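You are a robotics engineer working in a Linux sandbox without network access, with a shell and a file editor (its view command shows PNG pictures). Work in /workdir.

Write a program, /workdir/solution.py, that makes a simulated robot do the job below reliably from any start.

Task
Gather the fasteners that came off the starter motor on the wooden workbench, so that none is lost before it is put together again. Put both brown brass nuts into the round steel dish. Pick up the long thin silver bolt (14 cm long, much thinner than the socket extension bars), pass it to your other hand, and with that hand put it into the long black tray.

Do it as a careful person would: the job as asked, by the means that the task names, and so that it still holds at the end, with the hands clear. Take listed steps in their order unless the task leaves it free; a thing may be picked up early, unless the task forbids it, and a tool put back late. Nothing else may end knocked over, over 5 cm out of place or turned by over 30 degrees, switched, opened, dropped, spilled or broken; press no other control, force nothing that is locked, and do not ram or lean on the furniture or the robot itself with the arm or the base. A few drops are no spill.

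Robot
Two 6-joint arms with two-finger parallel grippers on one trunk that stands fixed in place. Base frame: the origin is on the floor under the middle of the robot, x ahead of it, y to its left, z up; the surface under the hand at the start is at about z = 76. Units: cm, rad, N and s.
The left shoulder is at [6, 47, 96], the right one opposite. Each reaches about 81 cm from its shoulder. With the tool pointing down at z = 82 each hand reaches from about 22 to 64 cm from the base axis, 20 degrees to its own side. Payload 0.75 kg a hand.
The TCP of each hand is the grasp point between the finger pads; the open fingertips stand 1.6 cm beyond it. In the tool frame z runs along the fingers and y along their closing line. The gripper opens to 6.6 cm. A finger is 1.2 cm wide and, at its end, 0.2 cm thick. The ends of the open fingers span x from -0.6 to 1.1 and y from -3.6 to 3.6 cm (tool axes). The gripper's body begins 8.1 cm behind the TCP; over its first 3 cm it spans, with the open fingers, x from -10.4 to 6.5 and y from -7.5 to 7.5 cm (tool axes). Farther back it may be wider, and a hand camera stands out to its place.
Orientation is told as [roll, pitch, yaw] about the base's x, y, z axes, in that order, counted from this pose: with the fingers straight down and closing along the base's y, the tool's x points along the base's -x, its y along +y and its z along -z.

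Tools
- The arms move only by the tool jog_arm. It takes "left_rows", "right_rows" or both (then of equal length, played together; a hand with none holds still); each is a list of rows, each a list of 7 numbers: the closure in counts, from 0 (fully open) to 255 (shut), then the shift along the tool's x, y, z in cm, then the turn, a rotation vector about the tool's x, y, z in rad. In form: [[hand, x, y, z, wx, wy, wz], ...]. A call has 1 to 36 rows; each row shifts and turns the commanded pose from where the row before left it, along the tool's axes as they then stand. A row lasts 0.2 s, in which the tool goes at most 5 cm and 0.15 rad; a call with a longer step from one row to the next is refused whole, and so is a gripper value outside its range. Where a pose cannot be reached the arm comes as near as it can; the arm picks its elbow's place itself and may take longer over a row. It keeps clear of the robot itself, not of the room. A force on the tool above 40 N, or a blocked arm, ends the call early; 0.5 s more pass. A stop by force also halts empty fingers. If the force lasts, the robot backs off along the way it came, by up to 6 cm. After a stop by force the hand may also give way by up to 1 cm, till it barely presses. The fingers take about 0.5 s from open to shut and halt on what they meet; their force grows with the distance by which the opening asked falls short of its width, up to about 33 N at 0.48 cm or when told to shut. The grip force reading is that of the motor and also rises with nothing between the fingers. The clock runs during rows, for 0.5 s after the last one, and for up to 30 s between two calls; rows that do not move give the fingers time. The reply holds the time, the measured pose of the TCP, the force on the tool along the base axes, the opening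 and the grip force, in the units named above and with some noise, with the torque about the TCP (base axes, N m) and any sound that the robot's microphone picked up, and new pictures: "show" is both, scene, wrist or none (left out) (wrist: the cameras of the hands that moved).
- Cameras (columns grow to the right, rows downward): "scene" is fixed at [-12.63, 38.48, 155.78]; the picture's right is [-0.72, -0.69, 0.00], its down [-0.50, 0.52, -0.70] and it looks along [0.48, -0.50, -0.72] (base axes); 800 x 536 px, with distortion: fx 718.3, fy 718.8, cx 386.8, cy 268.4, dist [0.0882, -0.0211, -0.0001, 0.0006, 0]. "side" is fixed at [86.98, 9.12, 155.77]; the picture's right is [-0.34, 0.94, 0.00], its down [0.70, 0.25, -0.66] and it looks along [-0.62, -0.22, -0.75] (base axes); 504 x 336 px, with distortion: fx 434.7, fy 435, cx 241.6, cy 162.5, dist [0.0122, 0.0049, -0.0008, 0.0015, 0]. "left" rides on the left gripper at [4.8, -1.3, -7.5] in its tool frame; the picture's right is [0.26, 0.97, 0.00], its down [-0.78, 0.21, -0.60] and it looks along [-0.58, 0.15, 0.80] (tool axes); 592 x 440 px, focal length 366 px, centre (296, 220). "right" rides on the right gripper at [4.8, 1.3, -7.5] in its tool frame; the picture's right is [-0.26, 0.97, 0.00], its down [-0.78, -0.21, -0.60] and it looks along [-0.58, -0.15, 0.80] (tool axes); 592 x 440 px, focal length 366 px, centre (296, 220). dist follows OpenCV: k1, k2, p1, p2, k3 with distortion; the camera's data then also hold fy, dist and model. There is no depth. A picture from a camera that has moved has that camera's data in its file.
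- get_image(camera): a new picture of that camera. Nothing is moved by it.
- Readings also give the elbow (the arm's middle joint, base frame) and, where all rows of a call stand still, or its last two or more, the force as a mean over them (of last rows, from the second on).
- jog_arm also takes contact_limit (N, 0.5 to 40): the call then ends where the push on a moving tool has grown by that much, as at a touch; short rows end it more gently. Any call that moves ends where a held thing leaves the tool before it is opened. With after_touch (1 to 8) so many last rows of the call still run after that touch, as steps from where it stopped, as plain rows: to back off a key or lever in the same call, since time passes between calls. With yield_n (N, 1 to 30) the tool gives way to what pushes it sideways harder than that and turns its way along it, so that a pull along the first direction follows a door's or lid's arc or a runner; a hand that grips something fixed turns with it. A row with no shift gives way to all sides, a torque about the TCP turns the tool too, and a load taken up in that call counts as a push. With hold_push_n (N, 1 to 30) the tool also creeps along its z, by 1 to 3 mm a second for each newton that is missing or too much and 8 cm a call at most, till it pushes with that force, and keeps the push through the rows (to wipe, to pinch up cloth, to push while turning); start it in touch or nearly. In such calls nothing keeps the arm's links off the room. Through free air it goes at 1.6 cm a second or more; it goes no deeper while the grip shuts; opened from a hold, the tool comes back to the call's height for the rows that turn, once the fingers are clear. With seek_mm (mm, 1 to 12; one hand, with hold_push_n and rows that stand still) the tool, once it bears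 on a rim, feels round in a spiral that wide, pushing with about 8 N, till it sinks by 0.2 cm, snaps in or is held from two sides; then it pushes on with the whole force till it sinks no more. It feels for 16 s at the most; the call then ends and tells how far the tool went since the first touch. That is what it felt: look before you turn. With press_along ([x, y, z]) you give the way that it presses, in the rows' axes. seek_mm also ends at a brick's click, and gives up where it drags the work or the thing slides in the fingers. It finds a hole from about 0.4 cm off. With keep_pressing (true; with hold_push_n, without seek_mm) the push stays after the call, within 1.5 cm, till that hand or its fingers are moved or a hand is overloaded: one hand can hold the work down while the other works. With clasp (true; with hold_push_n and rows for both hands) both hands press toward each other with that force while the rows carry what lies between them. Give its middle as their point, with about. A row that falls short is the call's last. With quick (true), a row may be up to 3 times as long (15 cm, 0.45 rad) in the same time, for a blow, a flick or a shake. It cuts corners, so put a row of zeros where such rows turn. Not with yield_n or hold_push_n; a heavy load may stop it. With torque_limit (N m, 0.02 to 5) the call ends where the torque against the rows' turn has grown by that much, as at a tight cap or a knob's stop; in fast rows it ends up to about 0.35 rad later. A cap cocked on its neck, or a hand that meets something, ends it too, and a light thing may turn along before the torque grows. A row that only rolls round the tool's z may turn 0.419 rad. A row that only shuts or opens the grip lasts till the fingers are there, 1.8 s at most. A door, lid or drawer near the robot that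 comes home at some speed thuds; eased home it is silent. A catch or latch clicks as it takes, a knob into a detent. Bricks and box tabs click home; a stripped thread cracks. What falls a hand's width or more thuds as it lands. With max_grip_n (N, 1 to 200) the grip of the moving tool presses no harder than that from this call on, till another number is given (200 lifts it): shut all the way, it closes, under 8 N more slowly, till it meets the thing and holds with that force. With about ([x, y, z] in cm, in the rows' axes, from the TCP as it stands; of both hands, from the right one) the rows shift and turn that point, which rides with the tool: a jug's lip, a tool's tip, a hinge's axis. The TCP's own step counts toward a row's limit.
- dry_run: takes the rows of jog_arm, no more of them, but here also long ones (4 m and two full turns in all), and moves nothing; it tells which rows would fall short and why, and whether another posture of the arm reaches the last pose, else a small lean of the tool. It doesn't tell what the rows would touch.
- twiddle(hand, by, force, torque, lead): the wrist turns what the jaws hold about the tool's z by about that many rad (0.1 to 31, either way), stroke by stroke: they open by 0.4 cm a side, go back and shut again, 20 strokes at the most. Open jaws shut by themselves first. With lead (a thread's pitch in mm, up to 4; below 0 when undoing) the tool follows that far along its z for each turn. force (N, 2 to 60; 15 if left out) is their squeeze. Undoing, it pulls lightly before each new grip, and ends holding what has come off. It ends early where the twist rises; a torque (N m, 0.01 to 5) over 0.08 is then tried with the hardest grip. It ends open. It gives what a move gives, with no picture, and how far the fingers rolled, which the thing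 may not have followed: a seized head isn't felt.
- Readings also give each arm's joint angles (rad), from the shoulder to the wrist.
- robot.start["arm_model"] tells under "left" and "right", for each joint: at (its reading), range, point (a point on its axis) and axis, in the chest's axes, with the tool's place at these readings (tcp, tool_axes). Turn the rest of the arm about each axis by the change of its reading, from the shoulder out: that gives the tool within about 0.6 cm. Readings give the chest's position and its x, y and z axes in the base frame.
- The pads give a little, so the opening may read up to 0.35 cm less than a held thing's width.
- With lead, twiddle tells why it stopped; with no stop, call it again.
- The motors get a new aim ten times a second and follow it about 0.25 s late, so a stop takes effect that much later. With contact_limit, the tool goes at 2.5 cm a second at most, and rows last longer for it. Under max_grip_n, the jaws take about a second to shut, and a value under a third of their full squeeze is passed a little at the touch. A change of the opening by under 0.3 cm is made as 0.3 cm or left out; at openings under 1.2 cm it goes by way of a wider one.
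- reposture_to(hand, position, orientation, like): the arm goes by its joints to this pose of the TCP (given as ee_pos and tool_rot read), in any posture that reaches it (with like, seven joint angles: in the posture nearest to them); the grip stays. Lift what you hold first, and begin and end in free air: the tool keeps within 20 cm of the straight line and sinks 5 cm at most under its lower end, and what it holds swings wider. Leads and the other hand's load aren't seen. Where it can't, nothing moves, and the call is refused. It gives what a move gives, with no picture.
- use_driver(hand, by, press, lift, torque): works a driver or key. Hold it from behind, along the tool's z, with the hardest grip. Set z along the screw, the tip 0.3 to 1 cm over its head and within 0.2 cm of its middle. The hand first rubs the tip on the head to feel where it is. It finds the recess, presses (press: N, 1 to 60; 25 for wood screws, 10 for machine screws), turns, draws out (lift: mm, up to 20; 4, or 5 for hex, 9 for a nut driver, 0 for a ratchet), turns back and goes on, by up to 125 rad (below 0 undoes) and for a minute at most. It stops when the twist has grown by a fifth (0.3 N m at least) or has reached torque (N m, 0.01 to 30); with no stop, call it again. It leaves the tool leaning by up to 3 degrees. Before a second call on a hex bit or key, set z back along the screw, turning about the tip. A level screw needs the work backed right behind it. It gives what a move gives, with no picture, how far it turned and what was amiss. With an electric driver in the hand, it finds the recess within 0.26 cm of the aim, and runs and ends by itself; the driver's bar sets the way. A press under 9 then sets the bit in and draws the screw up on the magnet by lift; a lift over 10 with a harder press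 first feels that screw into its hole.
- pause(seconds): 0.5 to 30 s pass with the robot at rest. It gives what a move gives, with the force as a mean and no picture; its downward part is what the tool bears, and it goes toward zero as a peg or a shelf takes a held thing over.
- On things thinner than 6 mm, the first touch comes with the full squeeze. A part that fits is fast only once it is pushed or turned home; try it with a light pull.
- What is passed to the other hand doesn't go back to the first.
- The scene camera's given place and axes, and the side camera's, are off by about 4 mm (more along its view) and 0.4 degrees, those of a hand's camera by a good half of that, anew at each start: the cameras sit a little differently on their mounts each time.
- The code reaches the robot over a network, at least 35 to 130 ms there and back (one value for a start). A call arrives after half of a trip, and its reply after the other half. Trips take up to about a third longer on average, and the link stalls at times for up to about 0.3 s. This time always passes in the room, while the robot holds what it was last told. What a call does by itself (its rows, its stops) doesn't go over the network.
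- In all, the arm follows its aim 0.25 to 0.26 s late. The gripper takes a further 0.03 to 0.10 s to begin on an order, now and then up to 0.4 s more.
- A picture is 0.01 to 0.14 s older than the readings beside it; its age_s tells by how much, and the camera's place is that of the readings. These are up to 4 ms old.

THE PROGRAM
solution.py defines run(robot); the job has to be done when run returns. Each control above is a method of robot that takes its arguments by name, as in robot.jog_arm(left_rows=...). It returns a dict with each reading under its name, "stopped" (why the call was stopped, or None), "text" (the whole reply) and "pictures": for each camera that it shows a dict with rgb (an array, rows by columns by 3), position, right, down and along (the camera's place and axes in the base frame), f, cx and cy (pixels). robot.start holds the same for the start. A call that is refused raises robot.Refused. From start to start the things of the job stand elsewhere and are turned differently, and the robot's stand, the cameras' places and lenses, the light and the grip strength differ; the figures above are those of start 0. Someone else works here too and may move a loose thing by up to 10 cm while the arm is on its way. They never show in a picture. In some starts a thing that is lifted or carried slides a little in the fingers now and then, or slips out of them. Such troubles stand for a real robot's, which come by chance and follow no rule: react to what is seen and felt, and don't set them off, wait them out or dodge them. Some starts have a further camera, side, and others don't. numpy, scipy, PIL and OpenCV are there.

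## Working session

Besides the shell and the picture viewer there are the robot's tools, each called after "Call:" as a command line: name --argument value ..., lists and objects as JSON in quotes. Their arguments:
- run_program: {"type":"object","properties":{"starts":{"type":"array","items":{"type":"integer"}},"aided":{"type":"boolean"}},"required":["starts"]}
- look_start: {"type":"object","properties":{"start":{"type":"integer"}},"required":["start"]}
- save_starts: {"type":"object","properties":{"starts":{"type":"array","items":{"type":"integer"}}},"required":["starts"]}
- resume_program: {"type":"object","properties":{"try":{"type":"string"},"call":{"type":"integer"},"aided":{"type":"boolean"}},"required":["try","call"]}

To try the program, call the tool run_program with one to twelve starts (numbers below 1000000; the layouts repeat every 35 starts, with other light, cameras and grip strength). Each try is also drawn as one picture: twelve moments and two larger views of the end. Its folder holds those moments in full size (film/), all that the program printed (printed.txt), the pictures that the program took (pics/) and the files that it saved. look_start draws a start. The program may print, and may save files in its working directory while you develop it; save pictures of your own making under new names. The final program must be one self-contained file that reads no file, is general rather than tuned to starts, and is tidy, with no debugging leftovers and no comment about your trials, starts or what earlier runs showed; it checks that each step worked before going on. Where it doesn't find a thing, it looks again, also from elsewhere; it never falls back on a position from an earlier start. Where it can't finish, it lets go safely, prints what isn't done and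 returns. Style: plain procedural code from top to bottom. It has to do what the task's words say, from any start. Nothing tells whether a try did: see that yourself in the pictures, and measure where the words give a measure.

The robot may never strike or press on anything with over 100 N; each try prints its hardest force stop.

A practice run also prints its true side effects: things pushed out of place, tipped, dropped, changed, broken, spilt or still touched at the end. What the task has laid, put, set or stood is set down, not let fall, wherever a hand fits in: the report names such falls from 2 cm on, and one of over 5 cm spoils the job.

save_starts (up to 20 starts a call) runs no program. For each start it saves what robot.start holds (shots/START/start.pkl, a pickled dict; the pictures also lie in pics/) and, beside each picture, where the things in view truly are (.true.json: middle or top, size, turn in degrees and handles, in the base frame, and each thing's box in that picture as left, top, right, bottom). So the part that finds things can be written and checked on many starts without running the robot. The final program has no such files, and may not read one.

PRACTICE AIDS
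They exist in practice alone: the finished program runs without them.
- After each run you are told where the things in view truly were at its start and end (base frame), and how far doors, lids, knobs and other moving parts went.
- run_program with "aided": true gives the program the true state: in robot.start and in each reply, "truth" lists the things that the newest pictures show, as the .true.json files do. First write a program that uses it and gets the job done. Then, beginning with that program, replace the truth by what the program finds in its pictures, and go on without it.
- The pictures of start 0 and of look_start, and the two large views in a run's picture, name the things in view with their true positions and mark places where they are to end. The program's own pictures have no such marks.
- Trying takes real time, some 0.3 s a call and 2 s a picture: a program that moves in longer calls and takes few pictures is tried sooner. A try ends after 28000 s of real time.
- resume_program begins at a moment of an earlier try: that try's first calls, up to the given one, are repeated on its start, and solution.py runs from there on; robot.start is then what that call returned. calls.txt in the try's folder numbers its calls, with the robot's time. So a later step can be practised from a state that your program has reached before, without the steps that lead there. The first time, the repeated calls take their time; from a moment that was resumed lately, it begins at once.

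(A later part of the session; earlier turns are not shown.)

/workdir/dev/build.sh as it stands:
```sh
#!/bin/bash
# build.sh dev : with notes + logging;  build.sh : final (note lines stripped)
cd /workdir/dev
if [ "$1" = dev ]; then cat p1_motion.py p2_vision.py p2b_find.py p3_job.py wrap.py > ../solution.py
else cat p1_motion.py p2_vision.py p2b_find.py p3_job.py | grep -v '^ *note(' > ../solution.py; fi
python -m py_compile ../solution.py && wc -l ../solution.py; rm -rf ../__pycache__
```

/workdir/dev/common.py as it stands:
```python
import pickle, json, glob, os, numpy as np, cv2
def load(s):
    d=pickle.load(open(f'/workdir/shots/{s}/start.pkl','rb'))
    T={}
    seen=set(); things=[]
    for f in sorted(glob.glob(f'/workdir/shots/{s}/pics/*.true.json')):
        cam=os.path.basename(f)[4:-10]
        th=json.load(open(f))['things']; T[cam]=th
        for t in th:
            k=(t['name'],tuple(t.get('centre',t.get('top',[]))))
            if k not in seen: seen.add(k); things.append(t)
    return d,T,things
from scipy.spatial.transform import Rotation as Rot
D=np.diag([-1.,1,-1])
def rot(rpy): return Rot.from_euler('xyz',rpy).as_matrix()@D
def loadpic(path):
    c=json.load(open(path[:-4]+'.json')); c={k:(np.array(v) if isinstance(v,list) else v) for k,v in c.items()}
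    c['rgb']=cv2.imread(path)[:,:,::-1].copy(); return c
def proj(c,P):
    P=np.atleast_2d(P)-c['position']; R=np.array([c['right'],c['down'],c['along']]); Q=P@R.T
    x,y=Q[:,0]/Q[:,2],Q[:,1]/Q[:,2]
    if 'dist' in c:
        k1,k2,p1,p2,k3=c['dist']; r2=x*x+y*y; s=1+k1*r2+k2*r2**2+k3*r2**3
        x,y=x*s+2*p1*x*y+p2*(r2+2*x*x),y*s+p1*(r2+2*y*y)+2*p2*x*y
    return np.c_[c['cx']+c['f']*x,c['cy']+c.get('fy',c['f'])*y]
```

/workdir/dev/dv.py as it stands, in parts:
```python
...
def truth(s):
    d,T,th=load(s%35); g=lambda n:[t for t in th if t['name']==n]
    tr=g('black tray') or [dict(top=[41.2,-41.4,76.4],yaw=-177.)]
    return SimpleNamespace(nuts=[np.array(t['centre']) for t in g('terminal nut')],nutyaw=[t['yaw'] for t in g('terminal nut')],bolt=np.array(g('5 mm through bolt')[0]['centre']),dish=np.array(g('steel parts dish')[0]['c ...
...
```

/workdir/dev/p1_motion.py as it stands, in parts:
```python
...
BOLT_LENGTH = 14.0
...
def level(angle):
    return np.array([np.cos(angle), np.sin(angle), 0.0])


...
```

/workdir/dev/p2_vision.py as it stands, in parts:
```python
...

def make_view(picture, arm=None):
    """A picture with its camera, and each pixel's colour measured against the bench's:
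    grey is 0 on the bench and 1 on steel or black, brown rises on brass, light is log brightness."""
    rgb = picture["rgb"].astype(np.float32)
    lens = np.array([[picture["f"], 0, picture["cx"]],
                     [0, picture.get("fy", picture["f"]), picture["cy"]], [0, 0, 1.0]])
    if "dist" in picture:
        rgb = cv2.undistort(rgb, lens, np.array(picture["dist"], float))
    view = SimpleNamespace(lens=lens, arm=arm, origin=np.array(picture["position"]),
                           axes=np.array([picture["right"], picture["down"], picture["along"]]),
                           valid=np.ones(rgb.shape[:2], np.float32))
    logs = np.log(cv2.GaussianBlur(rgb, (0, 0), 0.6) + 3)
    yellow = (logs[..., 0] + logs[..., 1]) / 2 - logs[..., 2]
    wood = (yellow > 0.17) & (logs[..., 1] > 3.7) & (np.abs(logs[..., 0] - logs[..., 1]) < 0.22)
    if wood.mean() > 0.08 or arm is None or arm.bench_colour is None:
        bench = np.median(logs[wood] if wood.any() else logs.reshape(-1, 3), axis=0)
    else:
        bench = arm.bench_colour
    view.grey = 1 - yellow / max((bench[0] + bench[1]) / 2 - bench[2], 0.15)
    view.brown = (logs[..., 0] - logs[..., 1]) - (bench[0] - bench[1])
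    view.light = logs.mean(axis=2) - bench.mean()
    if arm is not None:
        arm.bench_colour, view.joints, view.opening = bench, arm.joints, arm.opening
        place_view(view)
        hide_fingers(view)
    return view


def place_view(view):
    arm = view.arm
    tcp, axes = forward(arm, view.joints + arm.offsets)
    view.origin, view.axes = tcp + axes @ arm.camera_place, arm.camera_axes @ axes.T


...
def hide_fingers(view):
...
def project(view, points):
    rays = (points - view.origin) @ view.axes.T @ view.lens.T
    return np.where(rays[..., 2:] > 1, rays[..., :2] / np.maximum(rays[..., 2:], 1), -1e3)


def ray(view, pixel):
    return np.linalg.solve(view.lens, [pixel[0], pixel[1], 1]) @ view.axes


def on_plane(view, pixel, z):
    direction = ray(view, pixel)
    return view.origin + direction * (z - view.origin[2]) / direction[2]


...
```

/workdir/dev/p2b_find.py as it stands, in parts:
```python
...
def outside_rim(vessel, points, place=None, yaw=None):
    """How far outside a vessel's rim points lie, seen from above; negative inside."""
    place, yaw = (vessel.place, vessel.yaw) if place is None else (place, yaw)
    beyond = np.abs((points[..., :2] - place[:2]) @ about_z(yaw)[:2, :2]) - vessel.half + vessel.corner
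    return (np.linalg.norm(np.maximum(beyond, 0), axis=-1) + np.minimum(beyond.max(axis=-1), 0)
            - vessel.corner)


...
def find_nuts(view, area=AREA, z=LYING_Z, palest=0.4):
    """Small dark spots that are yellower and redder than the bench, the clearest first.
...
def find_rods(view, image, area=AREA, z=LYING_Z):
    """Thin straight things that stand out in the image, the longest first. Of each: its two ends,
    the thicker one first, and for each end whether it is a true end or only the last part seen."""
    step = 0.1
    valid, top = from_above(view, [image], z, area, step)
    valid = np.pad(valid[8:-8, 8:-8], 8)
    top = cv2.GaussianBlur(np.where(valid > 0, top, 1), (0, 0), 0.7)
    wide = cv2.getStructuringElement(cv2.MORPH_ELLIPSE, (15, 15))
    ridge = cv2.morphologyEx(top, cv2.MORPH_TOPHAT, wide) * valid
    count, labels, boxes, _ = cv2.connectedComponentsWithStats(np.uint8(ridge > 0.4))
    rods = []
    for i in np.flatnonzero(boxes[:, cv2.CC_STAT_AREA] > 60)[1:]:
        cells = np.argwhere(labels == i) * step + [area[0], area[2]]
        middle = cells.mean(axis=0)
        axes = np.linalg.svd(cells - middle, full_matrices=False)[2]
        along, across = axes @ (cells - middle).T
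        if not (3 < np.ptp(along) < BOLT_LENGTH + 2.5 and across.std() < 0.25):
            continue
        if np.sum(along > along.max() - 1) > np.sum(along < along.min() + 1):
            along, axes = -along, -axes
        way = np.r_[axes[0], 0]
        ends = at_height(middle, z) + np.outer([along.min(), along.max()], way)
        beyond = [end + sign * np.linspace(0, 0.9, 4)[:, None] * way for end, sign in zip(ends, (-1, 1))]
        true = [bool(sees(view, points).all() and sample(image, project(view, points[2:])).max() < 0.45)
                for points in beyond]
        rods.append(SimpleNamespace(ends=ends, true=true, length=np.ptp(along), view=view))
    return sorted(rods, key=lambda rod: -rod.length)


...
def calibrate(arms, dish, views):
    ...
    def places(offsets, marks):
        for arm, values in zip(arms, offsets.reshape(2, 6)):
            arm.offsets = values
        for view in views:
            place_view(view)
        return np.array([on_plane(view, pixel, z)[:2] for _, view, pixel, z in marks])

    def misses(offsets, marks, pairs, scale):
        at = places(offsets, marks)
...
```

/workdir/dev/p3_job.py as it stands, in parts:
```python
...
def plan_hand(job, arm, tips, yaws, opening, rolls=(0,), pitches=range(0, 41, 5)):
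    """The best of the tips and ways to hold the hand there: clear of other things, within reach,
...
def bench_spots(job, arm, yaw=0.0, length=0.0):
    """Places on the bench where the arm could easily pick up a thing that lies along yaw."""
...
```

```bash
cd /workdir; cat dev/p3_job.py
```

```text
# ---------------------------------------------------------------- looking round

# Places of the finger ends, with yaw and pitch in degrees, from which each hand looks over the bench.
LOOKOUTS = {"left": [(27, 30, 101, 0, 0), (27, 14, 103, 0, -8), (27, 1, 99, 10, 0), (38, 27, 99, -65, 0)],
            "right": [(27, -42, 101, 0, 0), (27, -24, 103, 0, -8), (27, -4, 100, 0, 0), (29, 2, 95, 25, 8),
                      (36, -12, 97, 70, 5)]}
MORE_LOOKOUTS = {"left": [(44, 34, 98, -20, -15), (44, 16, 96, -20, -5), (40, 3, 95, -50, 10), (34, 8, 99, 60, -5)],
                 "right": [(44, -52, 98, 10, -15), (46, -32, 98, 20, -15), (44, -14, 96, 20, -5),
                           (34, -16, 99, -60, -5)]}
CARRY_Z, TRAVEL_Z = BENCH + 7.5, BENCH + 13


def park(arm):
    tip = np.array([27, SIDE[arm.hand] * 42, BENCH + 25])
    if gap(pose(arm)[0], tip) > 3:
        travel(arm, tip, DOWN, TRAVEL_Z)
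        arm.command = None


def look_round(job, lookouts):
    views = []
    park(job.arms[1])
    for arm in job.arms:
        for *tip, yaw, pitch in lookouts[arm.hand]:
            axes = tool_axes(np.radians(yaw), pitch)
            travel(arm, drawn_in(arm, np.array(tip, float), axes), axes, TRAVEL_Z)
            views.append(look(arm))
        if arm is job.arms[0]:
            park(arm)
    return views


def nuts_in(dish, view):
    nuts = find_nuts(view, around(dish.place, 10), dish.floor + 0.3, palest=1)
    return [nut for nut in nuts if outside_rim(dish, nut) < -dish.inset]


def bolts_in(tray, view):
    """The bright rods on the tray's floor, clear of the gleaming edges round it."""
    return [rod for rod in find_rods(view, view.light, around(tray.place, 16), tray.floor + 0.3)
            if rod.length > 5 and outside_rim(tray, rod.ends.mean(axis=0)) < -2.7]


def look_into(job, vessel, things_in, count):
    """What lies in a vessel, seen between the open fingers of the right hand, from up to three
    places until count things are found."""
    arm, found = job.arms[1], []
    for back, spin in ((8, 0), (4, 0.3), (6, -0.6)):
        yaw = wrap(vessel.yaw - 0.4, np.pi) + 0.4 + spin
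        tip, axes = at_height(vessel.place - back * level(yaw), BENCH + 19), tool_axes(yaw, -6)
        tip[0] = max(tip[0], NEAREST_X + 1)
        travel(arm, drawn_in(arm, tip, axes), axes, TRAVEL_Z)
        found = max(found, things_in(vessel, look(arm)), key=len)
        if len(found) >= count:
            break
    return found


def whole_bolt(rod, middle=None):
    """Both ends of the bolt, of which rod is a piece; without a true end it lies about middle."""
    along = unit(rod.ends[1] - rod.ends[0])
    middles = [end + sign * along * BOLT_LENGTH / 2 for end, sign, true in zip(rod.ends, (1, -1), rod.true) if true]
    if not middles:
        middles = rod.ends if middle is None else [rod.ends[0] + along * (along @ (middle - rod.ends[0]))]
    return np.mean(middles, axis=0) + np.outer([-1, 1], along) * BOLT_LENGTH / 2


def take_stock(job, views):
    """Find the vessels, what lies loose on the bench and what stands in the way."""
    for vessel in (job.dish, job.tray):
        fit = fit_vessel(vessel, views, *guess_vessel(vessel, views))
        vessel.place, vessel.yaw = (fit.place, fit.yaw) if fit.contrast > 0.3 and fit.seen > 0.4 else (None, 0)
    vessels = [vessel for vessel in (job.dish, job.tray) if vessel.place is not None]

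    sightings = [nut for view in views for nut in find_nuts(view)
                 if all(outside_rim(vessel, on_plane(view, project(view, nut), vessel.rim)) > 0 for vessel in vessels)]
    job.nuts = []
    while sightings and len(job.nuts) < 2:
        groups = [[other for other in sightings if gap(nut, other) < 1] for nut in sightings]
        job.nuts.append(np.median(max(groups[::-1], key=len), axis=0))
        sightings = [nut for nut in sightings if gap(nut, job.nuts[-1]) >= 1]

    rods = [rod for rod in map(find_bolt, views) if rod and rod.length > 6]
    job.bolt = whole_bolt(max(rods, key=lambda rod: rod.length + 3 * sum(rod.true))) if rods else None

    tops = np.array([from_above(view, [view.grey > 0.5], BENCH + 5, AREA, 0.5) for view in views])
    cells = np.indices(tops.shape[2:]).transpose(1, 2, 0) * 0.5 + [AREA[0], AREA[2]]
    free = np.any(tops[:, 0] * (1 - tops[:, 1]) > 0.5, axis=0) | (cells[..., 0] < 45)
    for vessel in vessels:
        free |= outside_rim(vessel, cells) < 4
    job.clutter = ndimage.binary_opening(~free, iterations=2)


def survey(job):
    """Look over the whole bench and into the vessels, and again from elsewhere if a thing is missing."""
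    views = []
    for lookouts in (LOOKOUTS, MORE_LOOKOUTS):
        views += look_round(job, lookouts)
        if not job.calibrated:
            for arm in job.arms:
                fit_camera_mount(arm, [view for view in views if view.arm is arm])
            calibrate(job.arms, job.dish, views)
            job.calibrated = True
        take_stock(job, views)
        job.nuts_done, job.bolt_done = [], False
        if job.dish.place is not None and len(job.nuts) < 2:
            job.nuts_done = look_into(job, job.dish, nuts_in, 2 - len(job.nuts))
        if job.tray.place is not None and job.bolt is None:
            job.bolt_done = bool(look_into(job, job.tray, bolts_in, 1))
        note("survey", "dish", job.dish.place, "tray", job.tray.place, job.tray.yaw, "nuts", job.nuts, "in", job.nuts_done, "bolt", job.bolt, job.bolt_done)
        if (job.dish.place is not None and job.tray.place is not None
                and len(job.nuts) + len(job.nuts_done) >= 2 and (job.bolt_done or job.bolt is not None)):
            break


def find_again(job, arm, vessel, axes, height, offsets):
    """Make sure where a vessel stands now. Past shut fingers the camera sees only a strip of the
    bench, so if the first strip doesn't show the rim in its place, the hand scans strip by strip."""
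    ahead = level(heading(-axes[:, 0]))
    sight = axes @ unit(np.array([-0.25, 0, 1]))
    camera = axes @ (arm.camera_place - TIP)
    strip = camera + sight * (vessel.rim - height - camera[2]) / sight[2]
    for _ in range(3):
        views = []
        for offset in offsets:
            tip = drawn_in(arm, at_height(vessel.place + offset * ahead - strip, height), axes)
            if tip[0] < NEAREST_X or clash(job, tip, axes, 1) > 0:
                continue
            move(arm, tip, axes)
            views.append(look(arm))
            if len(views) == 1:
                fit = fit_vessel(vessel, views, vessel.place, vessel.yaw)
                note("confirm", vessel.name, fit, vessel.place)
                if fit.contrast > 0.6 and fit.seen > 0.1 and gap(fit.place, vessel.place) < 1.5:
                    vessel.place = fit.place
                    return
        if not views:
            break
        fit = fit_vessel(vessel, views, *guess_vessel(vessel, views))
        note("scan", vessel.name, fit)
        shift, vessel.place, vessel.yaw = gap(fit.place, vessel.place), fit.place, fit.yaw
        if shift < 3 and fit.contrast > 0.35:
            return
    raise Trouble(f"the {vessel.name} isn't where it was")


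# ---------------------------------------------------------------- choosing how to hold the hand

def gripper_points(opening):
    """Points on the fingers and under the gripper's body, in tool axes from the finger ends."""
    points = [(x, y, -8.1) for x in np.linspace(-10.4, 6.5, 9) for y in np.linspace(-7.5, 7.5, 9)]
    for depth in np.linspace(0, 9.7, 14):
        points += [(x, side * (opening / 2 + 0.2 + share * 0.35 * depth), 1.6 - depth)
                   for x in np.linspace(-0.2 * depth, 1.1 + 0.28 * depth, 3)
                   for side in (1, -1) for share in (0, 1)]
    return np.array(points) - TIP


def obstacle_tops(job, points, taken=None):
    """The height of what stands at points, with a margin, but for the thing that lies at taken."""
    rows, columns = np.round((points[:, :2] - [AREA[0], AREA[2]]) / 0.5).astype(int).T
    tops = job.clutter[np.clip(rows, 0, len(job.clutter) - 1),
                       np.clip(columns, 0, job.clutter.shape[1] - 1)] * CLUTTER_TOP
    for vessel in (job.dish, job.tray):
        if vessel.place is not None:
            distance = outside_rim(vessel, points)
            wall = np.interp(distance, [-vessel.inset - 1, -0.8], [vessel.floor, vessel.rim + 0.5])
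            tops = np.maximum(tops, wall * (distance > -vessel.inset - 1) * (distance < 0.5))
    things = [nut[None] for nut in job.nuts + job.nuts_done]
    things += [] if job.bolt is None else [np.linspace(*job.bolt, 29)]
    for thing in things:
        if taken is None or np.linalg.norm(thing - taken, axis=1).min() > 0.5:
            near = np.linalg.norm(points[:, None, :2] - thing[:, :2], axis=2).min(axis=1) < 1.1
            tops = np.maximum(tops, near * (thing[0, 2] + 0.8))
    return tops


def clash(job, tip, axes, opening):
    """How deep the gripper would be in other things, summed over its points."""
    points = tip + gripper_points(opening) @ axes.T
    return np.clip(obstacle_tops(job, points, tip + 0.3 * UP) - points[:, 2], 0, 1.5).sum()


def plan_hand(job, arm, tips, yaws, opening, rolls=(0,), pitches=range(0, 41, 5)):
    """The best of the tips and ways to hold the hand there: clear of other things, within reach,
    and as upright as can be. Its cost is infinite if there is none."""
    best = SimpleNamespace(cost=np.inf)
    for pitch, roll, yaw, tip in product(pitches, rolls, yaws, tips):
        cost = (pitch / 15)**2 + (roll / 8)**2 + wrap(yaw - heading(tip - arm.shoulder) / 2, 2 * np.pi)**2
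        axes = tool_axes(yaw, pitch, roll)
        if cost < best.cost and tip[0] > NEAREST_X - 1 and reaches(arm, tip, axes, spare=0.7):
            cost += (max(stretch(arm, tip, axes) - EASY_REACH, 0) / 2)**2 + 2 * clash(job, tip, axes, opening)
            if cost < best.cost:
                best = SimpleNamespace(cost=cost, tip=tip, axes=axes, yaw=yaw, pitch=pitch)
    return best


def any_yaw():
    return np.radians(np.arange(-120, 121, 15))


def dish_spots(job):
    """Places on the dish's floor that are clear of a nut that is already there."""
    spots = job.dish.place + np.r_[circle(1.6, 0, 6), circle(3.0, 0, 12)] + (job.dish.floor - BENCH) * UP
    return [spot for spot in spots if all(gap(spot, nut) > 2.9 for nut in job.nuts_done)]


def bench_spots(job, arm, yaw=0.0, length=0.0):
    """Places on the bench where the arm could easily pick up a thing that lies along yaw."""
    spots = [np.array([x, y, BENCH]) for x in range(29, 50, 3) for y in range(-54, 37, 3)]
    line = np.outer(np.linspace(-0.5, 0.5, 9), length * level(yaw))
    room = np.concatenate([line + offset for radius in range(5) for offset in circle(radius, 0, 16)])
    return [spot for spot in spots if reaches(arm, spot, tool_axes(yaw, 15), spare=3)
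            and min(spot[0] + line[:, 0]) > NEAREST_X and not obstacle_tops(job, spot + room).any()]


# ---------------------------------------------------------------- the steps of the job

def is_loaded(arm):
    return arm.closure == 255 and arm.opening > GRIPS["bolt"][0]


def check_hold(arm, name):
    if not GRIPS[name][0] < arm.opening < GRIPS[name][1]:
        raise Trouble(f"the {name} isn't in the {arm.hand} hand")


def let_go(arm, place, axes, height):
    """Carry what the hand holds to place, set it down, draw back along the fingers and look at it."""
    travel(arm, place + 4.5 * UP, axes, height)
    if not is_loaded(arm):
        raise Trouble(f"the {arm.hand} hand has lost what it held")
    touch_down(arm, place, axes)
    set_opening(arm, arm.opening + 1.3)
    move(arm, drawn_in(arm, place - 11 * axes[:, 2], axes), axes)
    set_opening(arm, OPEN)
    return look(arm)


def hover(arm, plan, back):
    """Look at the place of a grip from back along the fingers."""
    travel(arm, plan.tip - back * plan.axes[:, 2], plan.axes, TRAVEL_Z)
    return look(arm)


def nearest_nut(nuts, place, within):
    if not any(gap(nut, place) < within for nut in nuts):
        raise Trouble("the nut isn't seen where it should be")
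    return min(nuts, key=lambda nut: gap(nut, place))


def see_nut(view, place, within):
    return fit_nut(view, nearest_nut(find_nuts(view, around(place, 6), place[2]), place, within))


def pick_nut(job, arm, index, plan):
    opening = 3.0
    nut = see_nut(hover(arm, plan, 8), job.nuts[index], 2.5)
    job.nuts[index] = nut.place
    tips = [nut.place - 0.3 * UP]
    across_flats = plan_hand(job, arm, tips, nut.yaw + np.arange(-3, 3) * np.pi / 3, opening)
    plan = plan_hand(job, arm, tips, any_yaw(), opening)
    plan = across_flats if across_flats.cost < plan.cost + 3 else plan
    if plan.cost == np.inf:
        raise Trouble("the nut is out of reach")
    note("nut", nut, "plan", plan.cost, np.degrees(plan.yaw), plan.pitch)
    set_opening(arm, opening)
    travel(arm, plan.tip + 5 * UP, plan.axes, CARRY_Z)
    place = plan.tip
    for _ in range(3):
        foot = touch_down(arm, place, plan.axes)
        place = see_nut(look(arm), foot + 0.3 * UP, 1.8).place - 0.3 * UP
        note("touch", foot[2], "off", (place - foot) @ about_z(plan.yaw))
        if np.all(np.abs((place - foot) @ about_z(plan.yaw))[:2] < [0.35, 0.55]):
            break
    set_opening(arm, 0)
    note("grip", arm.opening)
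    check_hold(arm, "nut")
    arm.pitch, arm.ahead = 0, 0.0
    del job.nuts[index]
    rise(arm, CARRY_Z)
    check_hold(arm, "nut")


def put_nut(job):
    """Take the nut that is easiest to take to the dish. One that no hand can bring all the way
    is set down where the other hand reaches it."""
    opening = 2.6
    places = [plan_hand(job, arm, dish_spots(job), any_yaw(), opening) for arm in job.arms]
    choices = [(plan_hand(job, arm, [nut - 0.3 * UP], any_yaw(), 3.0), place, arm, index)
               for arm, place in zip(job.arms, places) for index, nut in enumerate(job.nuts)]
    pick, place, arm, index = min(choices, key=lambda choice: choice[0].cost + min(choice[1].cost, 20))
    if pick.cost == np.inf or min(plan.cost for plan in places) == np.inf:
        raise Trouble("a nut or the dish is out of reach")
    note("put_nut", arm.hand, job.nuts[index], pick.cost, place.cost)
    other = job.arms[arm is job.arms[0]]
    park(other)
    pick_nut(job, arm, index, pick)
    if place.cost < 20:
        find_again(job, arm, job.dish, place.axes, CARRY_Z, (-4.5, 0, 4.5))
        place = plan_hand(job, arm, dish_spots(job), any_yaw(), opening)
    into_dish = place.cost < 20
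    if not into_dish:
        spots = bench_spots(job, other, heading(job.dish.place - other.shoulder))
        place = plan_hand(job, arm, spots, any_yaw(), opening)
        if place.cost == np.inf:
            raise Trouble("there is no place that both hands reach")
    note("place", place.cost, place.tip, np.degrees(place.yaw), place.pitch)
    view = let_go(arm, place.tip, place.axes, CARRY_Z)
    if into_dish:
        job.nuts_done.append(nearest_nut(nuts_in(job.dish, view), place.tip, 2.0))
    else:
        job.nuts.append(see_nut(view, place.tip + 0.3 * UP, 2.0).place)


def plan_bolt_grip(job, arm, shifts):
    """The best grip at one of the shifts from the bolt's middle or, if they are awkward, near an end."""
    middle, along = job.bolt.mean(axis=0), unit(job.bolt[1] - job.bolt[0])
    plan, near_end = [plan_hand(job, arm, [middle + shift * along - 0.3 * UP for shift in choice],
                                [heading(along), heading(-along)], 2.0, rolls=(0, -8, 8, -16, 16, -24, 24))
                      for choice in (shifts, (-5.5, 5.5))]
    plan = plan if plan.cost < near_end.cost + 4 else near_end
    if plan.cost == np.inf:
        raise Trouble("the bolt is out of reach")
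    return plan


def pick_bolt(job, arm, shifts):
    middle = job.bolt.mean(axis=0)
    rod = find_bolt(hover(arm, plan_bolt_grip(job, arm, shifts), 8), around(middle, 12))
    if rod is None or gap(whole_bolt(rod, middle).mean(axis=0), middle) > 2.5:
        raise Trouble("the bolt isn't where it was")
    job.bolt = whole_bolt(rod, middle)
    plan = plan_bolt_grip(job, arm, shifts)
    note("bolt", job.bolt.ravel(), rod.true, rod.length, "plan", plan.cost, plan.tip, np.degrees(plan.yaw), plan.pitch, plan.axes[2, 1])
    set_opening(arm, 2.0)
    travel(arm, plan.tip + 5 * UP, plan.axes, CARRY_Z)
    foot = touch_down(arm, plan.tip, plan.axes)
    # Under a hand that leans sideways, the lower finger rises as it shuts; the hand is to follow it down.
    play(arm, [np.r_[-abs(plan.axes[2, 1]) * UP @ plan.axes, 0, 0, 0]])
    set_opening(arm, 0)
    note("grip", arm.opening, pose(arm)[0] - plan.tip)
    arm.pitch, arm.ahead = plan.pitch, (job.bolt.mean(axis=0) - foot) @ level(plan.yaw)
    check_hold(arm, "bolt")
    job.bolt = None
    rise(arm, CARRY_Z + 1)
    check_hold(arm, "bolt")


def see_held_bolt(arm, near, axes):
    """A point on the bolt in the other hand, its direction, and those of its ends that show.
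    Two views each give a plane through it."""
    planes, ends = [], []
    for aside in (1.7, -1.7):
        travel(arm, near + axes @ [0, aside, -5], axes, TRAVEL_Z + 4)
        view = look(arm)
        rods = find_rods(view, np.clip(view.grey, 0, 1), around(near, 17), near[2])
        if not rods:
            raise Trouble("the bolt isn't seen in the other hand")
        note("held", [(rod.ends.ravel(), rod.true) for rod in rods])
        normal = unit(np.cross(*(rods[0].ends - view.origin)))
        planes.append((normal, view.origin))
        ends += [end for rod in rods for end, true in zip(rod.ends, rod.true)
                 if true and abs(normal @ (end - view.origin)) < 0.5]
    along = unit(np.cross(planes[0][0], planes[1][0]))
    planes.append((along, near))
    point = np.linalg.solve([normal for normal, _ in planes], [normal @ on for normal, on in planes])
    return point, along * np.sign(along[0]), ends


def pass_bolt(job):
    """Hold the bolt out level over clear bench, and take it with the right hand near its middle."""
    left, right = job.arms
    clear = max(vessel.place[1] + vessel.half[0] for vessel in (job.dish, job.tray)) + 6
    middle = np.array([37, np.clip(clear, 0, 15), BENCH + 9])
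    move(left, middle - [left.ahead, 0, 0], tool_axes(0, left.pitch, -65))
    check_hold(left, "bolt")
    held = pose(left)[0]
    spacing = np.sign(left.ahead) * 4.8
    axes = tool_axes(0, 0, 40)
    point, along, ends = see_held_bolt(right, held + [spacing, 0, 0], axes)
    point += along * ((held - point) @ along + spacing)
    if ends:
        reaches_out = (np.array(ends) - held) @ along
        left.ahead = np.median(reaches_out - np.sign(reaches_out) * BOLT_LENGTH / 2)
    right.pitch, right.ahead = 0, left.ahead - spacing
    note("pass", held, point, along, left.ahead, len(ends))
    if np.linalg.norm(point - spacing * along - held) > 2.5 or along[0] < 0.8 or abs(right.ahead) > 3.5:
        raise Trouble("the bolt doesn't stand as it was taken")
    axes = turn(np.cross([1, 0, 0], along)) @ axes
    set_opening(right, 4.0)
    move(right, point - 2 * axes[:, 2], axes, within=0.3)
    move(right, point + 0.8 * axes[:, 2], axes, within=0.2)
    note("pass at", (point - pose(right)[0]) @ axes)
    set_opening(right, 0)
    note("grip", right.opening)
    check_hold(right, "bolt")
    finish_pass(job)


def finish_pass(job):
    left = job.arms[0]
    job.passed = True
    set_opening(left, 3.0)
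    tip, axes = pose(left)
    move(left, tip - 7 * axes[:, 2], axes)
    park(left)
    set_opening(left, OPEN)


def put_bolt(job):
    """Only the right hand touches the bolt once it has been passed."""
    (left, right), tray, height = job.arms, job.tray, BENCH + 12
    park(left if job.passed else right)
    if job.passed:
        pick_bolt(job, right, (0, -2, 2, -4, 4))
    else:
        pick_bolt(job, left, (-4, 4))
        pass_bolt(job)
    if right.pitch > 15:
        raise Trouble("the hand leans too far to enter the tray; the bolt has to be taken from nearer")
    rise(right, height)
    check_hold(right, "bolt")
    yaw = wrap(tray.yaw - 0.3, np.pi) + 0.3
    find_again(job, right, tray, tool_axes(yaw, right.pitch), height, (11.5, 16, 6, 1, -4, -9))
    yaw += wrap(tray.yaw - yaw, np.pi)
    place = at_height(tray.place - right.ahead * level(yaw), tray.floor)
    view = let_go(right, place, tool_axes(yaw, right.pitch), height - 2)
    job.bolt_done = bool(bolts_in(tray, view) or look_into(job, tray, bolts_in, 1))


def empty_hand(job, arm):
    """Set down on clear bench whatever the hand still holds, and take it out of the way, open."""
    if is_loaded(arm):
        length = BOLT_LENGTH if arm.opening < GRIPS["nut"][0] else 0
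        plans = [plan_hand(job, arm, [spot - arm.ahead * level(yaw) for spot in bench_spots(job, arm, yaw, length)],
                           [yaw], 2.0, pitches=[arm.pitch]) for yaw in np.radians([0, 30, -30, 60, -60, 90])]
        plan = min(plans, key=lambda plan: plan.cost)
        if plan.cost == np.inf:
            plan.tip, plan.axes = at_height(pose(arm)[0], BENCH), tool_axes(0, arm.pitch)
        note("empty", arm.hand, plan.cost, plan.tip)
        let_go(arm, plan.tip, plan.axes, BENCH + 10)
    rise(arm, TRAVEL_Z)
    set_opening(arm, OPEN)
    park(arm)


def empty_hands(job):
    for arm in job.arms:
        play(arm, np.zeros((2, 6)))
    if all(map(is_loaded, job.arms)):
        finish_pass(job)
    for arm in sorted(job.arms, key=is_loaded):
        empty_hand(job, arm)


def work(job, in_any_order):
    """Do what the survey has left to do, and look that the nuts are still in the dish."""
    for _ in range(4):
        if job.nuts and len(job.nuts_done) < 2 and job.dish.place is not None:
            put_nut(job)
    if job.bolt is not None and job.tray.place is not None and (len(job.nuts_done) >= 2 or in_any_order):
        put_bolt(job)
    park(job.arms[0])
    if job.dish.place is not None:
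        job.nuts_done = look_into(job, job.dish, nuts_in, 2)


def is_done(job):
    return len(job.nuts_done) >= 2 and job.bolt_done


def run(robot):
    job = SimpleNamespace(arms=[make_arm(robot, hand) for hand in HANDS], calibrated=False, passed=False,
                          dish=SimpleNamespace(**DISH, place=None, yaw=0.0),
                          tray=SimpleNamespace(**TRAY, place=None, yaw=0.0),
                          nuts=[], nuts_done=[], bolt=None, bolt_done=False)
    for attempt in range(7):
        try:
            if attempt:
                empty_hands(job)
            survey(job)
            if not is_done(job):
                work(job, in_any_order=attempt > 4)
            if is_done(job):
                break
        except (Trouble, robot.Refused) as trouble:
            print("Starting over:", trouble)
            note("TROUBLE", trouble)
    for _ in range(3):
        try:
            empty_hands(job)
            break
        except (Trouble, robot.Refused) as trouble:
            print("While clearing the hands:", trouble)
    if len(job.nuts_done) < 2:
        print(f"Not done: only {len(job.nuts_done)} of the 2 nuts seen in the dish.")
    if not job.bolt_done:
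        print("Not done: the bolt wasn't seen in the tray.")
    if is_done(job):
        print("Done: both nuts are in the dish and the bolt is in the tray.")
```

```bash
cd /workdir; cat dev/wrap.py dev/sum.sh dev/show.py dev/dv.py; ls runs
```

```text
# ---- development only: record every reply
import pickle as _pickle, traceback as _tb, zlib as _z
_LOG = []
_OUT = open('out.txt', 'w')
def _fmt(x):
    if isinstance(x, (bool, np.bool_, str, int, Exception)) or x is None: return str(x)
    if isinstance(x, (float, np.floating)): return f'{x:.2f}'
    if isinstance(x, SimpleNamespace): return '{' + ' '.join(k + '=' + _fmt(v) for k, v in vars(x).items()) + '}'
    if isinstance(x, (list, tuple, np.ndarray)): return '[' + ' '.join(_fmt(v) for v in x) + ']'
    return str(x)
def note(*a): print(len(_LOG) - 1, *map(_fmt, a), file=_OUT, flush=True)
class _Rec:
    def __init__(s, r): s.r = r; s.start = r.start; s.Refused = r.Refused; _LOG.append(('start', {}, r.start))
    def __getattr__(s, n):
        f = getattr(s.r, n)
        def g(**kw):
            out = f(**kw)
            o = dict(out); o['pictures'] = {k: {**p, 'rgb': None} for k, p in out.get('pictures', {}).items()}
            _LOG.append((n, kw, o)); return out
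        return g
_run, _cal, _CAL = run, calibrate, {}
def calibrate(arms, *a):
    _cal(arms, *a)
    for arm in arms: _CAL[arm.hand] = (arm.offsets, arm.camera_place); note('cal', arm.hand, np.degrees(arm.offsets))
def run(robot):
    np.set_printoptions(precision=2, suppress=True, linewidth=200)
    try: _run(_Rec(robot))
    except Exception: print(_tb.format_exc()[-900:])
    _pickle.dump((_LOG, _CAL), open('log.pkl', 'wb'))
#!/bin/bash
for r in "$@"; do echo == $r; grep -v -E " (cal|nut|set|held|creep|down|confirm) " $r/out.txt | cut -c1-150 | sed 's/ 76.00//g; s/ 76.30//g; s/; the commanded.*//'; done
import sys; exec(open('/workdir/dev/dv.py').read())
import glob
run=sys.argv[1]; ims=[]
for n in sys.argv[4:]:
    f=glob.glob(f'/workdir/runs/{run}/pics/{int(n):03d}_*.png')[0]; im=cv2.resize(cv2.imread(f),(592,440)); cv2.putText(im,n,(5,430),0,0.8,(0,0,255),2); ims.append(im)
grid(ims,int(sys.argv[2]),scale=float(sys.argv[3]))
import sys,pickle; sys.path.insert(0,'/workdir/dev')
from common import load
for f in('p1_motion','p2_vision','p2b_find','p3_job'):
    try: exec(compile(open(f'/workdir/dev/{f}.py').read(),f,'exec'))
    except FileNotFoundError: pass
np.set_printoptions(precision=2,suppress=True,linewidth=220)
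def loadrun(run):
    log=pickle.load(open(f'/workdir/runs/{run}/log.pkl','rb'))
    rb=SimpleNamespace(start=log[0][2]); A={h:make_arm(rb,h) for h in HANDS}; V=[]
    for i,(n,kw,r) in enumerate(log[1:],1):
        for h,p in r.get('pictures',{}).items():
            if h in A: take_readings(A[h],r); v=make_view(p,A[h]); v.rgb=p['rgb']; v.call=i; V.append(v)
    return log,A,V
def truth(s):
    d,T,th=load(s%35); g=lambda n:[t for t in th if t['name']==n]
    tr=g('black tray') or [dict(top=[41.2,-41.4,76.4],yaw=-177.)]
    return SimpleNamespace(nuts=[np.array(t['centre']) for t in g('terminal nut')],nutyaw=[t['yaw'] for t in g('terminal nut')],bolt=np.array(g('5 mm through bolt')[0]['centre']),dish=np.array(g('steel parts dish')[0]['centre']),tray=np.array(tr[0]['top']),trayyaw=tr[0]['yaw'])
def grid(ims,n,path='/workdir/dev/a.png',scale=1):
    ims=[cv2.resize(i,None,fx=scale,fy=scale,interpolation=cv2.INTER_AREA) if scale!=1 else i for i in ims]
    ims=ims+[np.zeros_like(ims[0])]*(-len(ims)%n)
    cv2.imwrite(path,np.vstack([np.hstack(ims[i:i+n]) for i in range(0,len(ims),n)]))
def u8(a,lo,hi): return cv2.cvtColor(np.uint8(np.clip((a-lo)/(hi-lo),0,1)*255),cv2.COLOR_GRAY2BGR)
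import glob
note=lambda *a:None
def loadtry(run):
    """views of a full try, keyed by picture number, with the try's calibration"""
    log,cal=pickle.load(open(f'/workdir/runs/{run}/log.pkl','rb'))
    rb=SimpleNamespace(start=log[0][2]); A={h:make_arm(rb,h) for h in HANDS}; V={}
    for h in cal: A[h].offsets,A[h].camera_place=cal[h]
    files=[f for f in sorted(glob.glob(f'/workdir/runs/{run}/pics/*.png'),key=lambda f:int(f.split('/')[-1].split('_')[0])) if '/000_' not in f]
    for i,(n,kw,r) in enumerate(log[1:],1):
        for h,p in r.get('pictures',{}).items():
            f=files.pop(0); p['rgb']=cv2.imread(f)[:,:,::-1].copy()
            if h in A: take_readings(A[h],r)
            v=make_view(p,A.get(h)); v.rgb=p['rgb']; v.call=i; V[int(f.split('/')[-1].split('_')[0])]=v
    return log,A,V
def vessel(D,x,y,yaw=0.): return SimpleNamespace(**D,place=np.array([x,y,76.]),yaw=yaw)
003_start0
004_start14
004_start27
007_start11
007_start13
007_start15
007_start24
007_start47
007_start61
008_start0
009_start0
010_start15
010_start24
010_start47
010_start7
011_start24
012_start15
012_start52
012_start7
012_start96
013_start52
013_start56
014_start100
014_start101
014_start102
014_start103
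014_start104
014_start106
014_start107
014_start108
015_start100
015_start106
015_start44
```

```bash
cd /workdir/dev; cp -r . /tmp/dev_backup_$(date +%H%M) 2>/dev/null; python - <<'E'
import pickle,glob
n=0;d=0
for f in glob.glob('/workdir/shots/*/start.pkl'):
    s=pickle.load(open(f,'rb'))
    for h in ('left','right'):
        p=s['pictures'][h]; n+=1; d+= 'dist' in p
print(n,d, sorted(p.keys()))
E
python -m pyflakes --version; python -m pylint --version; grep -n "\.view\b" p*.py; awk 'length>115 {print FILENAME": "FNR": "length}' p*.py
```

```text
150 0 ['age_s', 'along', 'cx', 'cy', 'down', 'f', 'position', 'rgb', 'right']
p3_job.py: 9: 116
p3_job.py: 64: 116
p3_job.py: 78: 119
p3_job.py: 112: 156
p3_job.py: 337: 136
p3_job.py: 438: 116
python3.13: No module named pyflakes
python3.13: No module named pylint
```

```bash
cd /workdir/dev; python - <<'E'
import re
def sub(f,a,b):
    s=open(f).read(); assert s.count(a)==1,(f,a,s.count(a)); open(f,'w').write(s.replace(a,b))
sub('p2_vision.py','''def make_view(picture, arm=None):
    """A picture with its camera, and each pixel's colour measured against the bench's:
    grey is 0 on the bench and 1 on steel or black, brown rises on brass, light is log brightness."""
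    rgb = picture["rgb"].astype(np.float32)
    lens = np.array([[picture["f"], 0, picture["cx"]],
                     [0, picture.get("fy", picture["f"]), picture["cy"]], [0, 0, 1.0]])
    if "dist" in picture:
        rgb = cv2.undistort(rgb, lens, np.array(picture["dist"], float))
    view = SimpleNamespace(lens=lens, arm=arm, origin=np.array(picture["position"]),
                           axes=np.array([picture["right"], picture["down"], picture["along"]]),
                           valid=np.ones(rgb.shape[:2], np.float32))
    logs = np.log(cv2.GaussianBlur(rgb, (0, 0), 0.6) + 3)
''','''def make_view(picture, arm):
    """A hand camera's picture with its place, and each pixel's colour measured against the bench's:
    grey is 0 on the bench and 1 on steel or black, brown rises on brass, light is log brightness."""
    lens = np.array([[picture["f"], 0, picture["cx"]], [0, picture["f"], picture["cy"]], [0, 0, 1.0]])
    view = SimpleNamespace(lens=lens, arm=arm, joints=arm.joints, opening=arm.opening)
    logs = np.log(cv2.GaussianBlur(np.float32(picture["rgb"]), (0, 0), 0.6) + 3)
''')
sub('p2_vision.py','''    if wood.mean() > 0.08 or arm is None or arm.bench_colour is None:
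        bench = np.median(logs[wood] if wood.any() else logs.reshape(-1, 3), axis=0)
    else:
        bench = arm.bench_colour
''','''    if wood.mean() > 0.08 or arm.bench_colour is None:
        arm.bench_colour = np.median(logs[wood] if wood.any() else logs.reshape(-1, 3), axis=0)
    bench = arm.bench_colour
''')
sub('p2_vision.py','''    if arm is not None:
        arm.bench_colour, view.joints, view.opening = bench, arm.joints, arm.opening
        place_view(view)
        hide_fingers(view)
    return view
''','''    place_view(view)
    hide_fingers(view)
    return view
''')
sub('p2_vision.py','''def ray(view, pixel):
    return np.linalg.solve(view.lens, [pixel[0], pixel[1], 1]) @ view.axes


def on_plane(view, pixel, z):
    direction = ray(view, pixel)
''','''def on_plane(view, pixel, z):
    direction = np.linalg.solve(view.lens, [pixel[0], pixel[1], 1]) @ view.axes
''')
sub('p2b_find.py','length=np.ptp(along), view=view))','length=np.ptp(along)))')
sub('p2b_find.py','count, labels, boxes, _ = cv2','_, labels, boxes, _ = cv2')
sub('p3_job.py','''    clear = max(vessel.place[1] + vessel.half[0] for vessel in (job.dish, job.tray)) + 6
''','''    clear = max(vessel.place[1] + vessel.half[0] for vessel in vessels_found(job)) + 6
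''')
sub('p3_job.py','''def take_stock(job, views):''','''def vessels_found(job):
    return [vessel for vessel in (job.dish, job.tray) if vessel.place is not None]


def take_stock(job, views):''')
sub('p3_job.py','''    vessels = [vessel for vessel in (job.dish, job.tray) if vessel.place is not None]

    sightings = [nut for view in views for nut in find_nuts(view)
                 if all(outside_rim(vessel, on_plane(view, project(view, nut), vessel.rim)) > 0 for vessel in vessels)]
''','''
    sightings = [nut for view in views for nut in find_nuts(view)
                 if all(outside_rim(vessel, on_plane(view, project(view, nut), vessel.rim)) > 0
                        for vessel in vessels_found(job))]
''')
sub('p3_job.py','''    for vessel in vessels:
        free |=''','''    for vessel in vessels_found(job):
        free |=''')
sub('p3_job.py','''    for vessel in (job.dish, job.tray):
        if vessel.place is not None:
            distance = outside_rim(vessel, points)
            wall = np.interp(distance, [-vessel.inset - 1, -0.8], [vessel.floor, vessel.rim + 0.5])
            tops = np.maximum(tops, wall * (distance > -vessel.inset - 1) * (distance < 0.5))
''','''    for vessel in vessels_found(job):
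        distance = outside_rim(vessel, points)
        wall = np.interp(distance, [-vessel.inset - 1, -0.8], [vessel.floor, vessel.rim + 0.5])
        tops = np.maximum(tops, wall * (distance > -vessel.inset - 1) * (distance < 0.5))
''')
sub('p3_job.py','''MORE_LOOKOUTS = {"left": [(44, 34, 98, -20, -15), (44, 16, 96, -20, -5), (40, 3, 95, -50, 10), (34, 8, 99, 60, -5)],
''','''MORE_LOOKOUTS = {"left": [(44, 34, 98, -20, -15), (44, 16, 96, -20, -5), (40, 3, 95, -50, 10),
                          (34, 8, 99, 60, -5)],
''')
sub('p3_job.py','''    middles = [end + sign * along * BOLT_LENGTH / 2 for end, sign, true in zip(rod.ends, (1, -1), rod.true) if true]
''','''    middles = [end + sign * along * BOLT_LENGTH / 2
               for end, sign, true in zip(rod.ends, (1, -1), rod.true) if true]
''')
sub('p3_job.py','''        plans = [plan_hand(job, arm, [spot - arm.ahead * level(yaw) for spot in bench_spots(job, arm, yaw, length)],
                           [yaw], 2.0, pitches=[arm.pitch]) for yaw in np.radians([0, 30, -30, 60, -60, 90])]
''','''        plans = []
        for yaw in np.radians([0, 30, -30, 60, -60, 90]):
            tips = [spot - arm.ahead * level(yaw) for spot in bench_spots(job, arm, yaw, length)]
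            plans.append(plan_hand(job, arm, tips, [yaw], 2.0, pitches=[arm.pitch]))
''')
E
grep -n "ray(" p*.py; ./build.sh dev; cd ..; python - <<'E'
import numpy as np,sys
sys.path.insert(0,'/workdir/dev')
exec(open('/workdir/dev/dv.py').read())
for s in range(35):
    t=truth(s); print(s, 'nuts',[n[:2].round(0).tolist() for n in t.nuts],'bolt',t.bolt[:2].round(0),'dish',t.dish[:2].round(0),'tray',t.tray[:2].round(0),round(t.trayyaw))
E
```

```text
p1_motion.py:14:UP = np.array([0.0, 0.0, 1.0])
p1_motion.py:27:DISH = dict(name="dish", half=np.array([7.4, 7.4]), corner=7.4, inset=1.9, skirt=0.0, rim=BENCH + 4.2,
p1_motion.py:29:TRAY = dict(name="tray", half=np.array([12.5, 6.5]), corner=1.3, inset=1.0, skirt=5.6, rim=BENCH + 5.6,
p1_motion.py:34:TIP = np.array([0.55, 0.0, 1.6])     # middle between the finger ends, in tool axes
p1_motion.py:38:JOINT_LOW = np.array([-3.0, -1.5, 0.3, -2.9, 0.3, -2.9])
p1_motion.py:39:JOINT_HIGH = np.array([3.0, 1.36, 2.7, 2.9, 2.1, 2.9])
p1_motion.py:60:    return np.array([[c, -s, 0], [s, c, 0], [0, 0, 1]])
p1_motion.py:65:    return np.array([[c, 0, s], [0, 1, 0], [-s, 0, c]])
p1_motion.py:82:    return np.array([np.cos(angle), np.sin(angle), 0.0])
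p1_motion.py:86:    return np.array([point[0], point[1], z])
p1_motion.py:113:    return np.array([heading(wrist), lean, bend, np.arctan2(rest[1, 2], rest[0, 2]),
p1_motion.py:137:    chain = np.array([model["point"][1], model["point"][3], model["point"][5], model["tcp"]])
p1_motion.py:145:    arm.camera_axes = np.array([picture["right"], picture["down"], picture["along"]]) @ axes
p1_motion.py:151:    arm.joints = inverse(arm, np.array(reply[arm.hand + "_ee_pos"]), axes)
p1_motion.py:209:        lead = np.array([0, -0.012, -0.008, 0, 0, 0])
p2_vision.py:8:    lens = np.array([[picture["f"], 0, picture["cx"]], [0, picture["f"], picture["cy"]], [0, 0, 1.0]])
p2_vision.py:34:    return np.array([[2.7, y, -4.2], [1.07, y, 1.45], [0.07, y, 1.45], [root, y, -4.6]])
p2_vision.py:81:    corner = np.array([xs[0], ys[0], z]) - view.origin
p2_vision.py:93:    return np.array([area[0] + row * step, area[2] + column * step, z])
p2_vision.py:102:    best = np.array(start, float)
p2_vision.py:117:    ends = np.array([finger_edges(arm.hand, OPEN, side) for side in (1, -1)])
p2_vision.py:128:                inward = side * unit(np.array([a[1] - b[1], b[0] - a[0]]))
p2b_find.py:38:    across = np.array([0.2, 0.6, 1])[:, None, None] * width * np.cross(along, UP)
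p2b_find.py:50:        return np.array([outline_contrast(view, image, points, width)
p2b_find.py:54:                 [np.array([1, 1, turning]) * width / 3 for width in widths])
p2b_find.py:139:    tops = np.array([from_above(view, [colourless(view) * np.interp(view.light, *vessel.light)],
p2b_find.py:177:        return np.array([on_plane(view, pixel, z)[:2] for _, view, pixel, z in marks])
p2b_find.py:192:        pairs = np.array([(i, j) for (i, a), (j, b) in combinations(enumerate(used), 2)
p3_job.py:17:    tip = np.array([27, SIDE[arm.hand] * 42, BENCH + 25])
p3_job.py:29:            travel(arm, drawn_in(arm, np.array(tip, float), axes), axes, TRAVEL_Z)
p3_job.py:94:    tops = np.array([from_above(view, [view.grey > 0.5], BENCH + 5, AREA, 0.5) for view in views])
p3_job.py:128:    sight = axes @ unit(np.array([-0.25, 0, 1]))
p3_job.py:164:    return np.array(points) - TIP
p3_job.py:217:    spots = [np.array([x, y, BENCH]) for x in range(29, 50, 3) for y in range(-54, 37, 3)]
p3_job.py:382:    middle = np.array([37, np.clip(clear, 0, 15), BENCH + 9])
p3_job.py:391:        reaches_out = (np.array(ends) - held) @ along
1162 ../solution.py
0 nuts [[31.0, 10.0], [45.0, 18.0]] bolt [40.  9.] dish [38. -2.] tray [ 37. -28.] -126
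1 nuts [[36.0, 17.0], [46.0, 9.0]] bolt [40.  4.] dish [ 39. -11.] tray [ 37. -39.] 70
2 nuts [[41.0, 16.0], [51.0, 15.0]] bolt [40.  4.] dish [42. -8.] tray [ 41. -41.] -177
3 nuts [[31.0, 9.0], [46.0, 19.0]] bolt [40. 14.] dish [45.  3.] tray [ 34. -21.] 19
4 nuts [[51.0, 7.0], [36.0, 6.0]] bolt [40. -1.] dish [ 33. -14.] tray [ 32. -40.] 56
5 nuts [[49.0, 28.0], [40.0, 23.0]] bolt [40. 14.] dish [43.  1.] tray [ 33. -28.] -52
6 nuts [[40.0, 18.0], [50.0, 25.0]] bolt [40. 14.] dish [35.  3.] tray [ 43. -29.] 32
7 nuts [[28.0, 7.0], [47.0, -2.0]] bolt [40.  4.] dish [35. -6.] tray [ 40. -37.] -150
8 nuts [[34.0, 28.0], [52.0, 24.0]] bolt [40. 14.] dish [45.  2.] tray [ 35. -21.] 110
9 nuts [[53.0, 17.0], [46.0, 10.0]] bolt [40.  4.] dish [38. -9.] tray [ 44. -38.] -70
10 nuts [[52.0, 22.0], [47.0, 28.0]] bolt [40. 14.] dish [44. -1.] tray [ 40. -25.] 109
11 nuts [[40.0, 26.0], [53.0, 20.0]] bolt [40. 14.] dish [42.  2.] tray [ 39. -28.] -23
12 nuts [[40.0, 21.0], [51.0, 13.0]] bolt [40.  4.] dish [ 37. -19.] tray [ 41. -41.] -177
13 nuts [[52.0, 15.0], [52.0, 18.0]] bolt [40.  4.] dish [ 31. -14.] tray [ 36. -37.] 165
14 nuts [[36.0, 12.0], [47.0, 21.0]] bolt [40. 14.] dish [48. -5.] tray [ 34. -28.] -156
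15 nuts [[32.0, -10.0], [44.0, -0.0]] bolt [40. -6.] dish [ 44. -17.] tray [ 36. -49.] -41
16 nuts [[38.0, 16.0], [50.0, 14.0]] bolt [40.  4.] dish [41. -7.] tray [ 44. -37.] 101
17 nuts [[35.0, 14.0], [46.0, 12.0]] bolt [40. -1.] dish [ 43. -12.] tray [ 40. -39.] 175
18 nuts [[50.0, 18.0], [50.0, 14.0]] bolt [40.  9.] dish [33. -4.] tray [ 45. -29.] 106
19 nuts [[47.0, 28.0], [53.0, 20.0]] bolt [40. 14.] dish [32.  1.] tray [ 35. -23.] -13
20 nuts [[30.0, 9.0], [53.0, 30.0]] bolt [40. 14.] dish [43.  3.] tray [ 38. -19.] 166
21 nuts [[37.0, 11.0], [42.0, 12.0]] bolt [40. -1.] dish [ 45. -11.] tray [ 34. -36.] 98
22 nuts [[32.0, 7.0], [47.0, 21.0]] bolt [40. 14.] dish [45. -3.] tray [ 41. -24.] 3
23 nuts [[41.0, 16.0], [45.0, 11.0]] bolt [40.  4.] dish [40. -8.] tray [ 36. -37.] -99
24 nuts [[51.0, 13.0], [42.0, 20.0]] bolt [45.  9.] dish [50. -3.] tray [ 34. -12.] 88
25 nuts [[33.0, 3.0], [47.0, 14.0]] bolt [40. -1.] dish [ 35. -12.] tray [ 41. -46.] -70
26 nuts [[38.0, 12.0], [45.0, -2.0]] bolt [40. -6.] dish [ 34. -21.] tray [ 36. -46.] -62
27 nuts [[34.0, 26.0], [48.0, 13.0]] bolt [40.  9.] dish [40. -4.] tray [ 41. -36.] 119
28 nuts [[28.0, 4.0], [41.0, 16.0]] bolt [40.  4.] dish [ 38. -10.] tray [ 36. -35.] -19
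29 nuts [[37.0, 8.0], [50.0, 12.0]] bolt [40. -1.] dish [ 38. -13.] tray [ 41. -41.] -126
30 nuts [[52.0, 24.0], [45.0, 18.0]] bolt [40. 14.] dish [39.  3.] tray [ 39. -20.] 19
31 nuts [[45.0, 32.0], [51.0, 20.0]] bolt [40. 14.] dish [37.  2.] tray [ 41. -24.] 177
32 nuts [[43.0, 32.0], [34.0, 19.0]] bolt [40. 14.] dish [40.  2.] tray [ 40. -26.] -108
33 nuts [[37.0, 14.0], [50.0, 18.0]] bolt [40.  4.] dish [45. -7.] tray [ 42. -31.] 81
34 nuts [[33.0, 17.0], [51.0, 15.0]] bolt [40. 14.] dish [42.  2.] tray [ 41. -27.] -34
```

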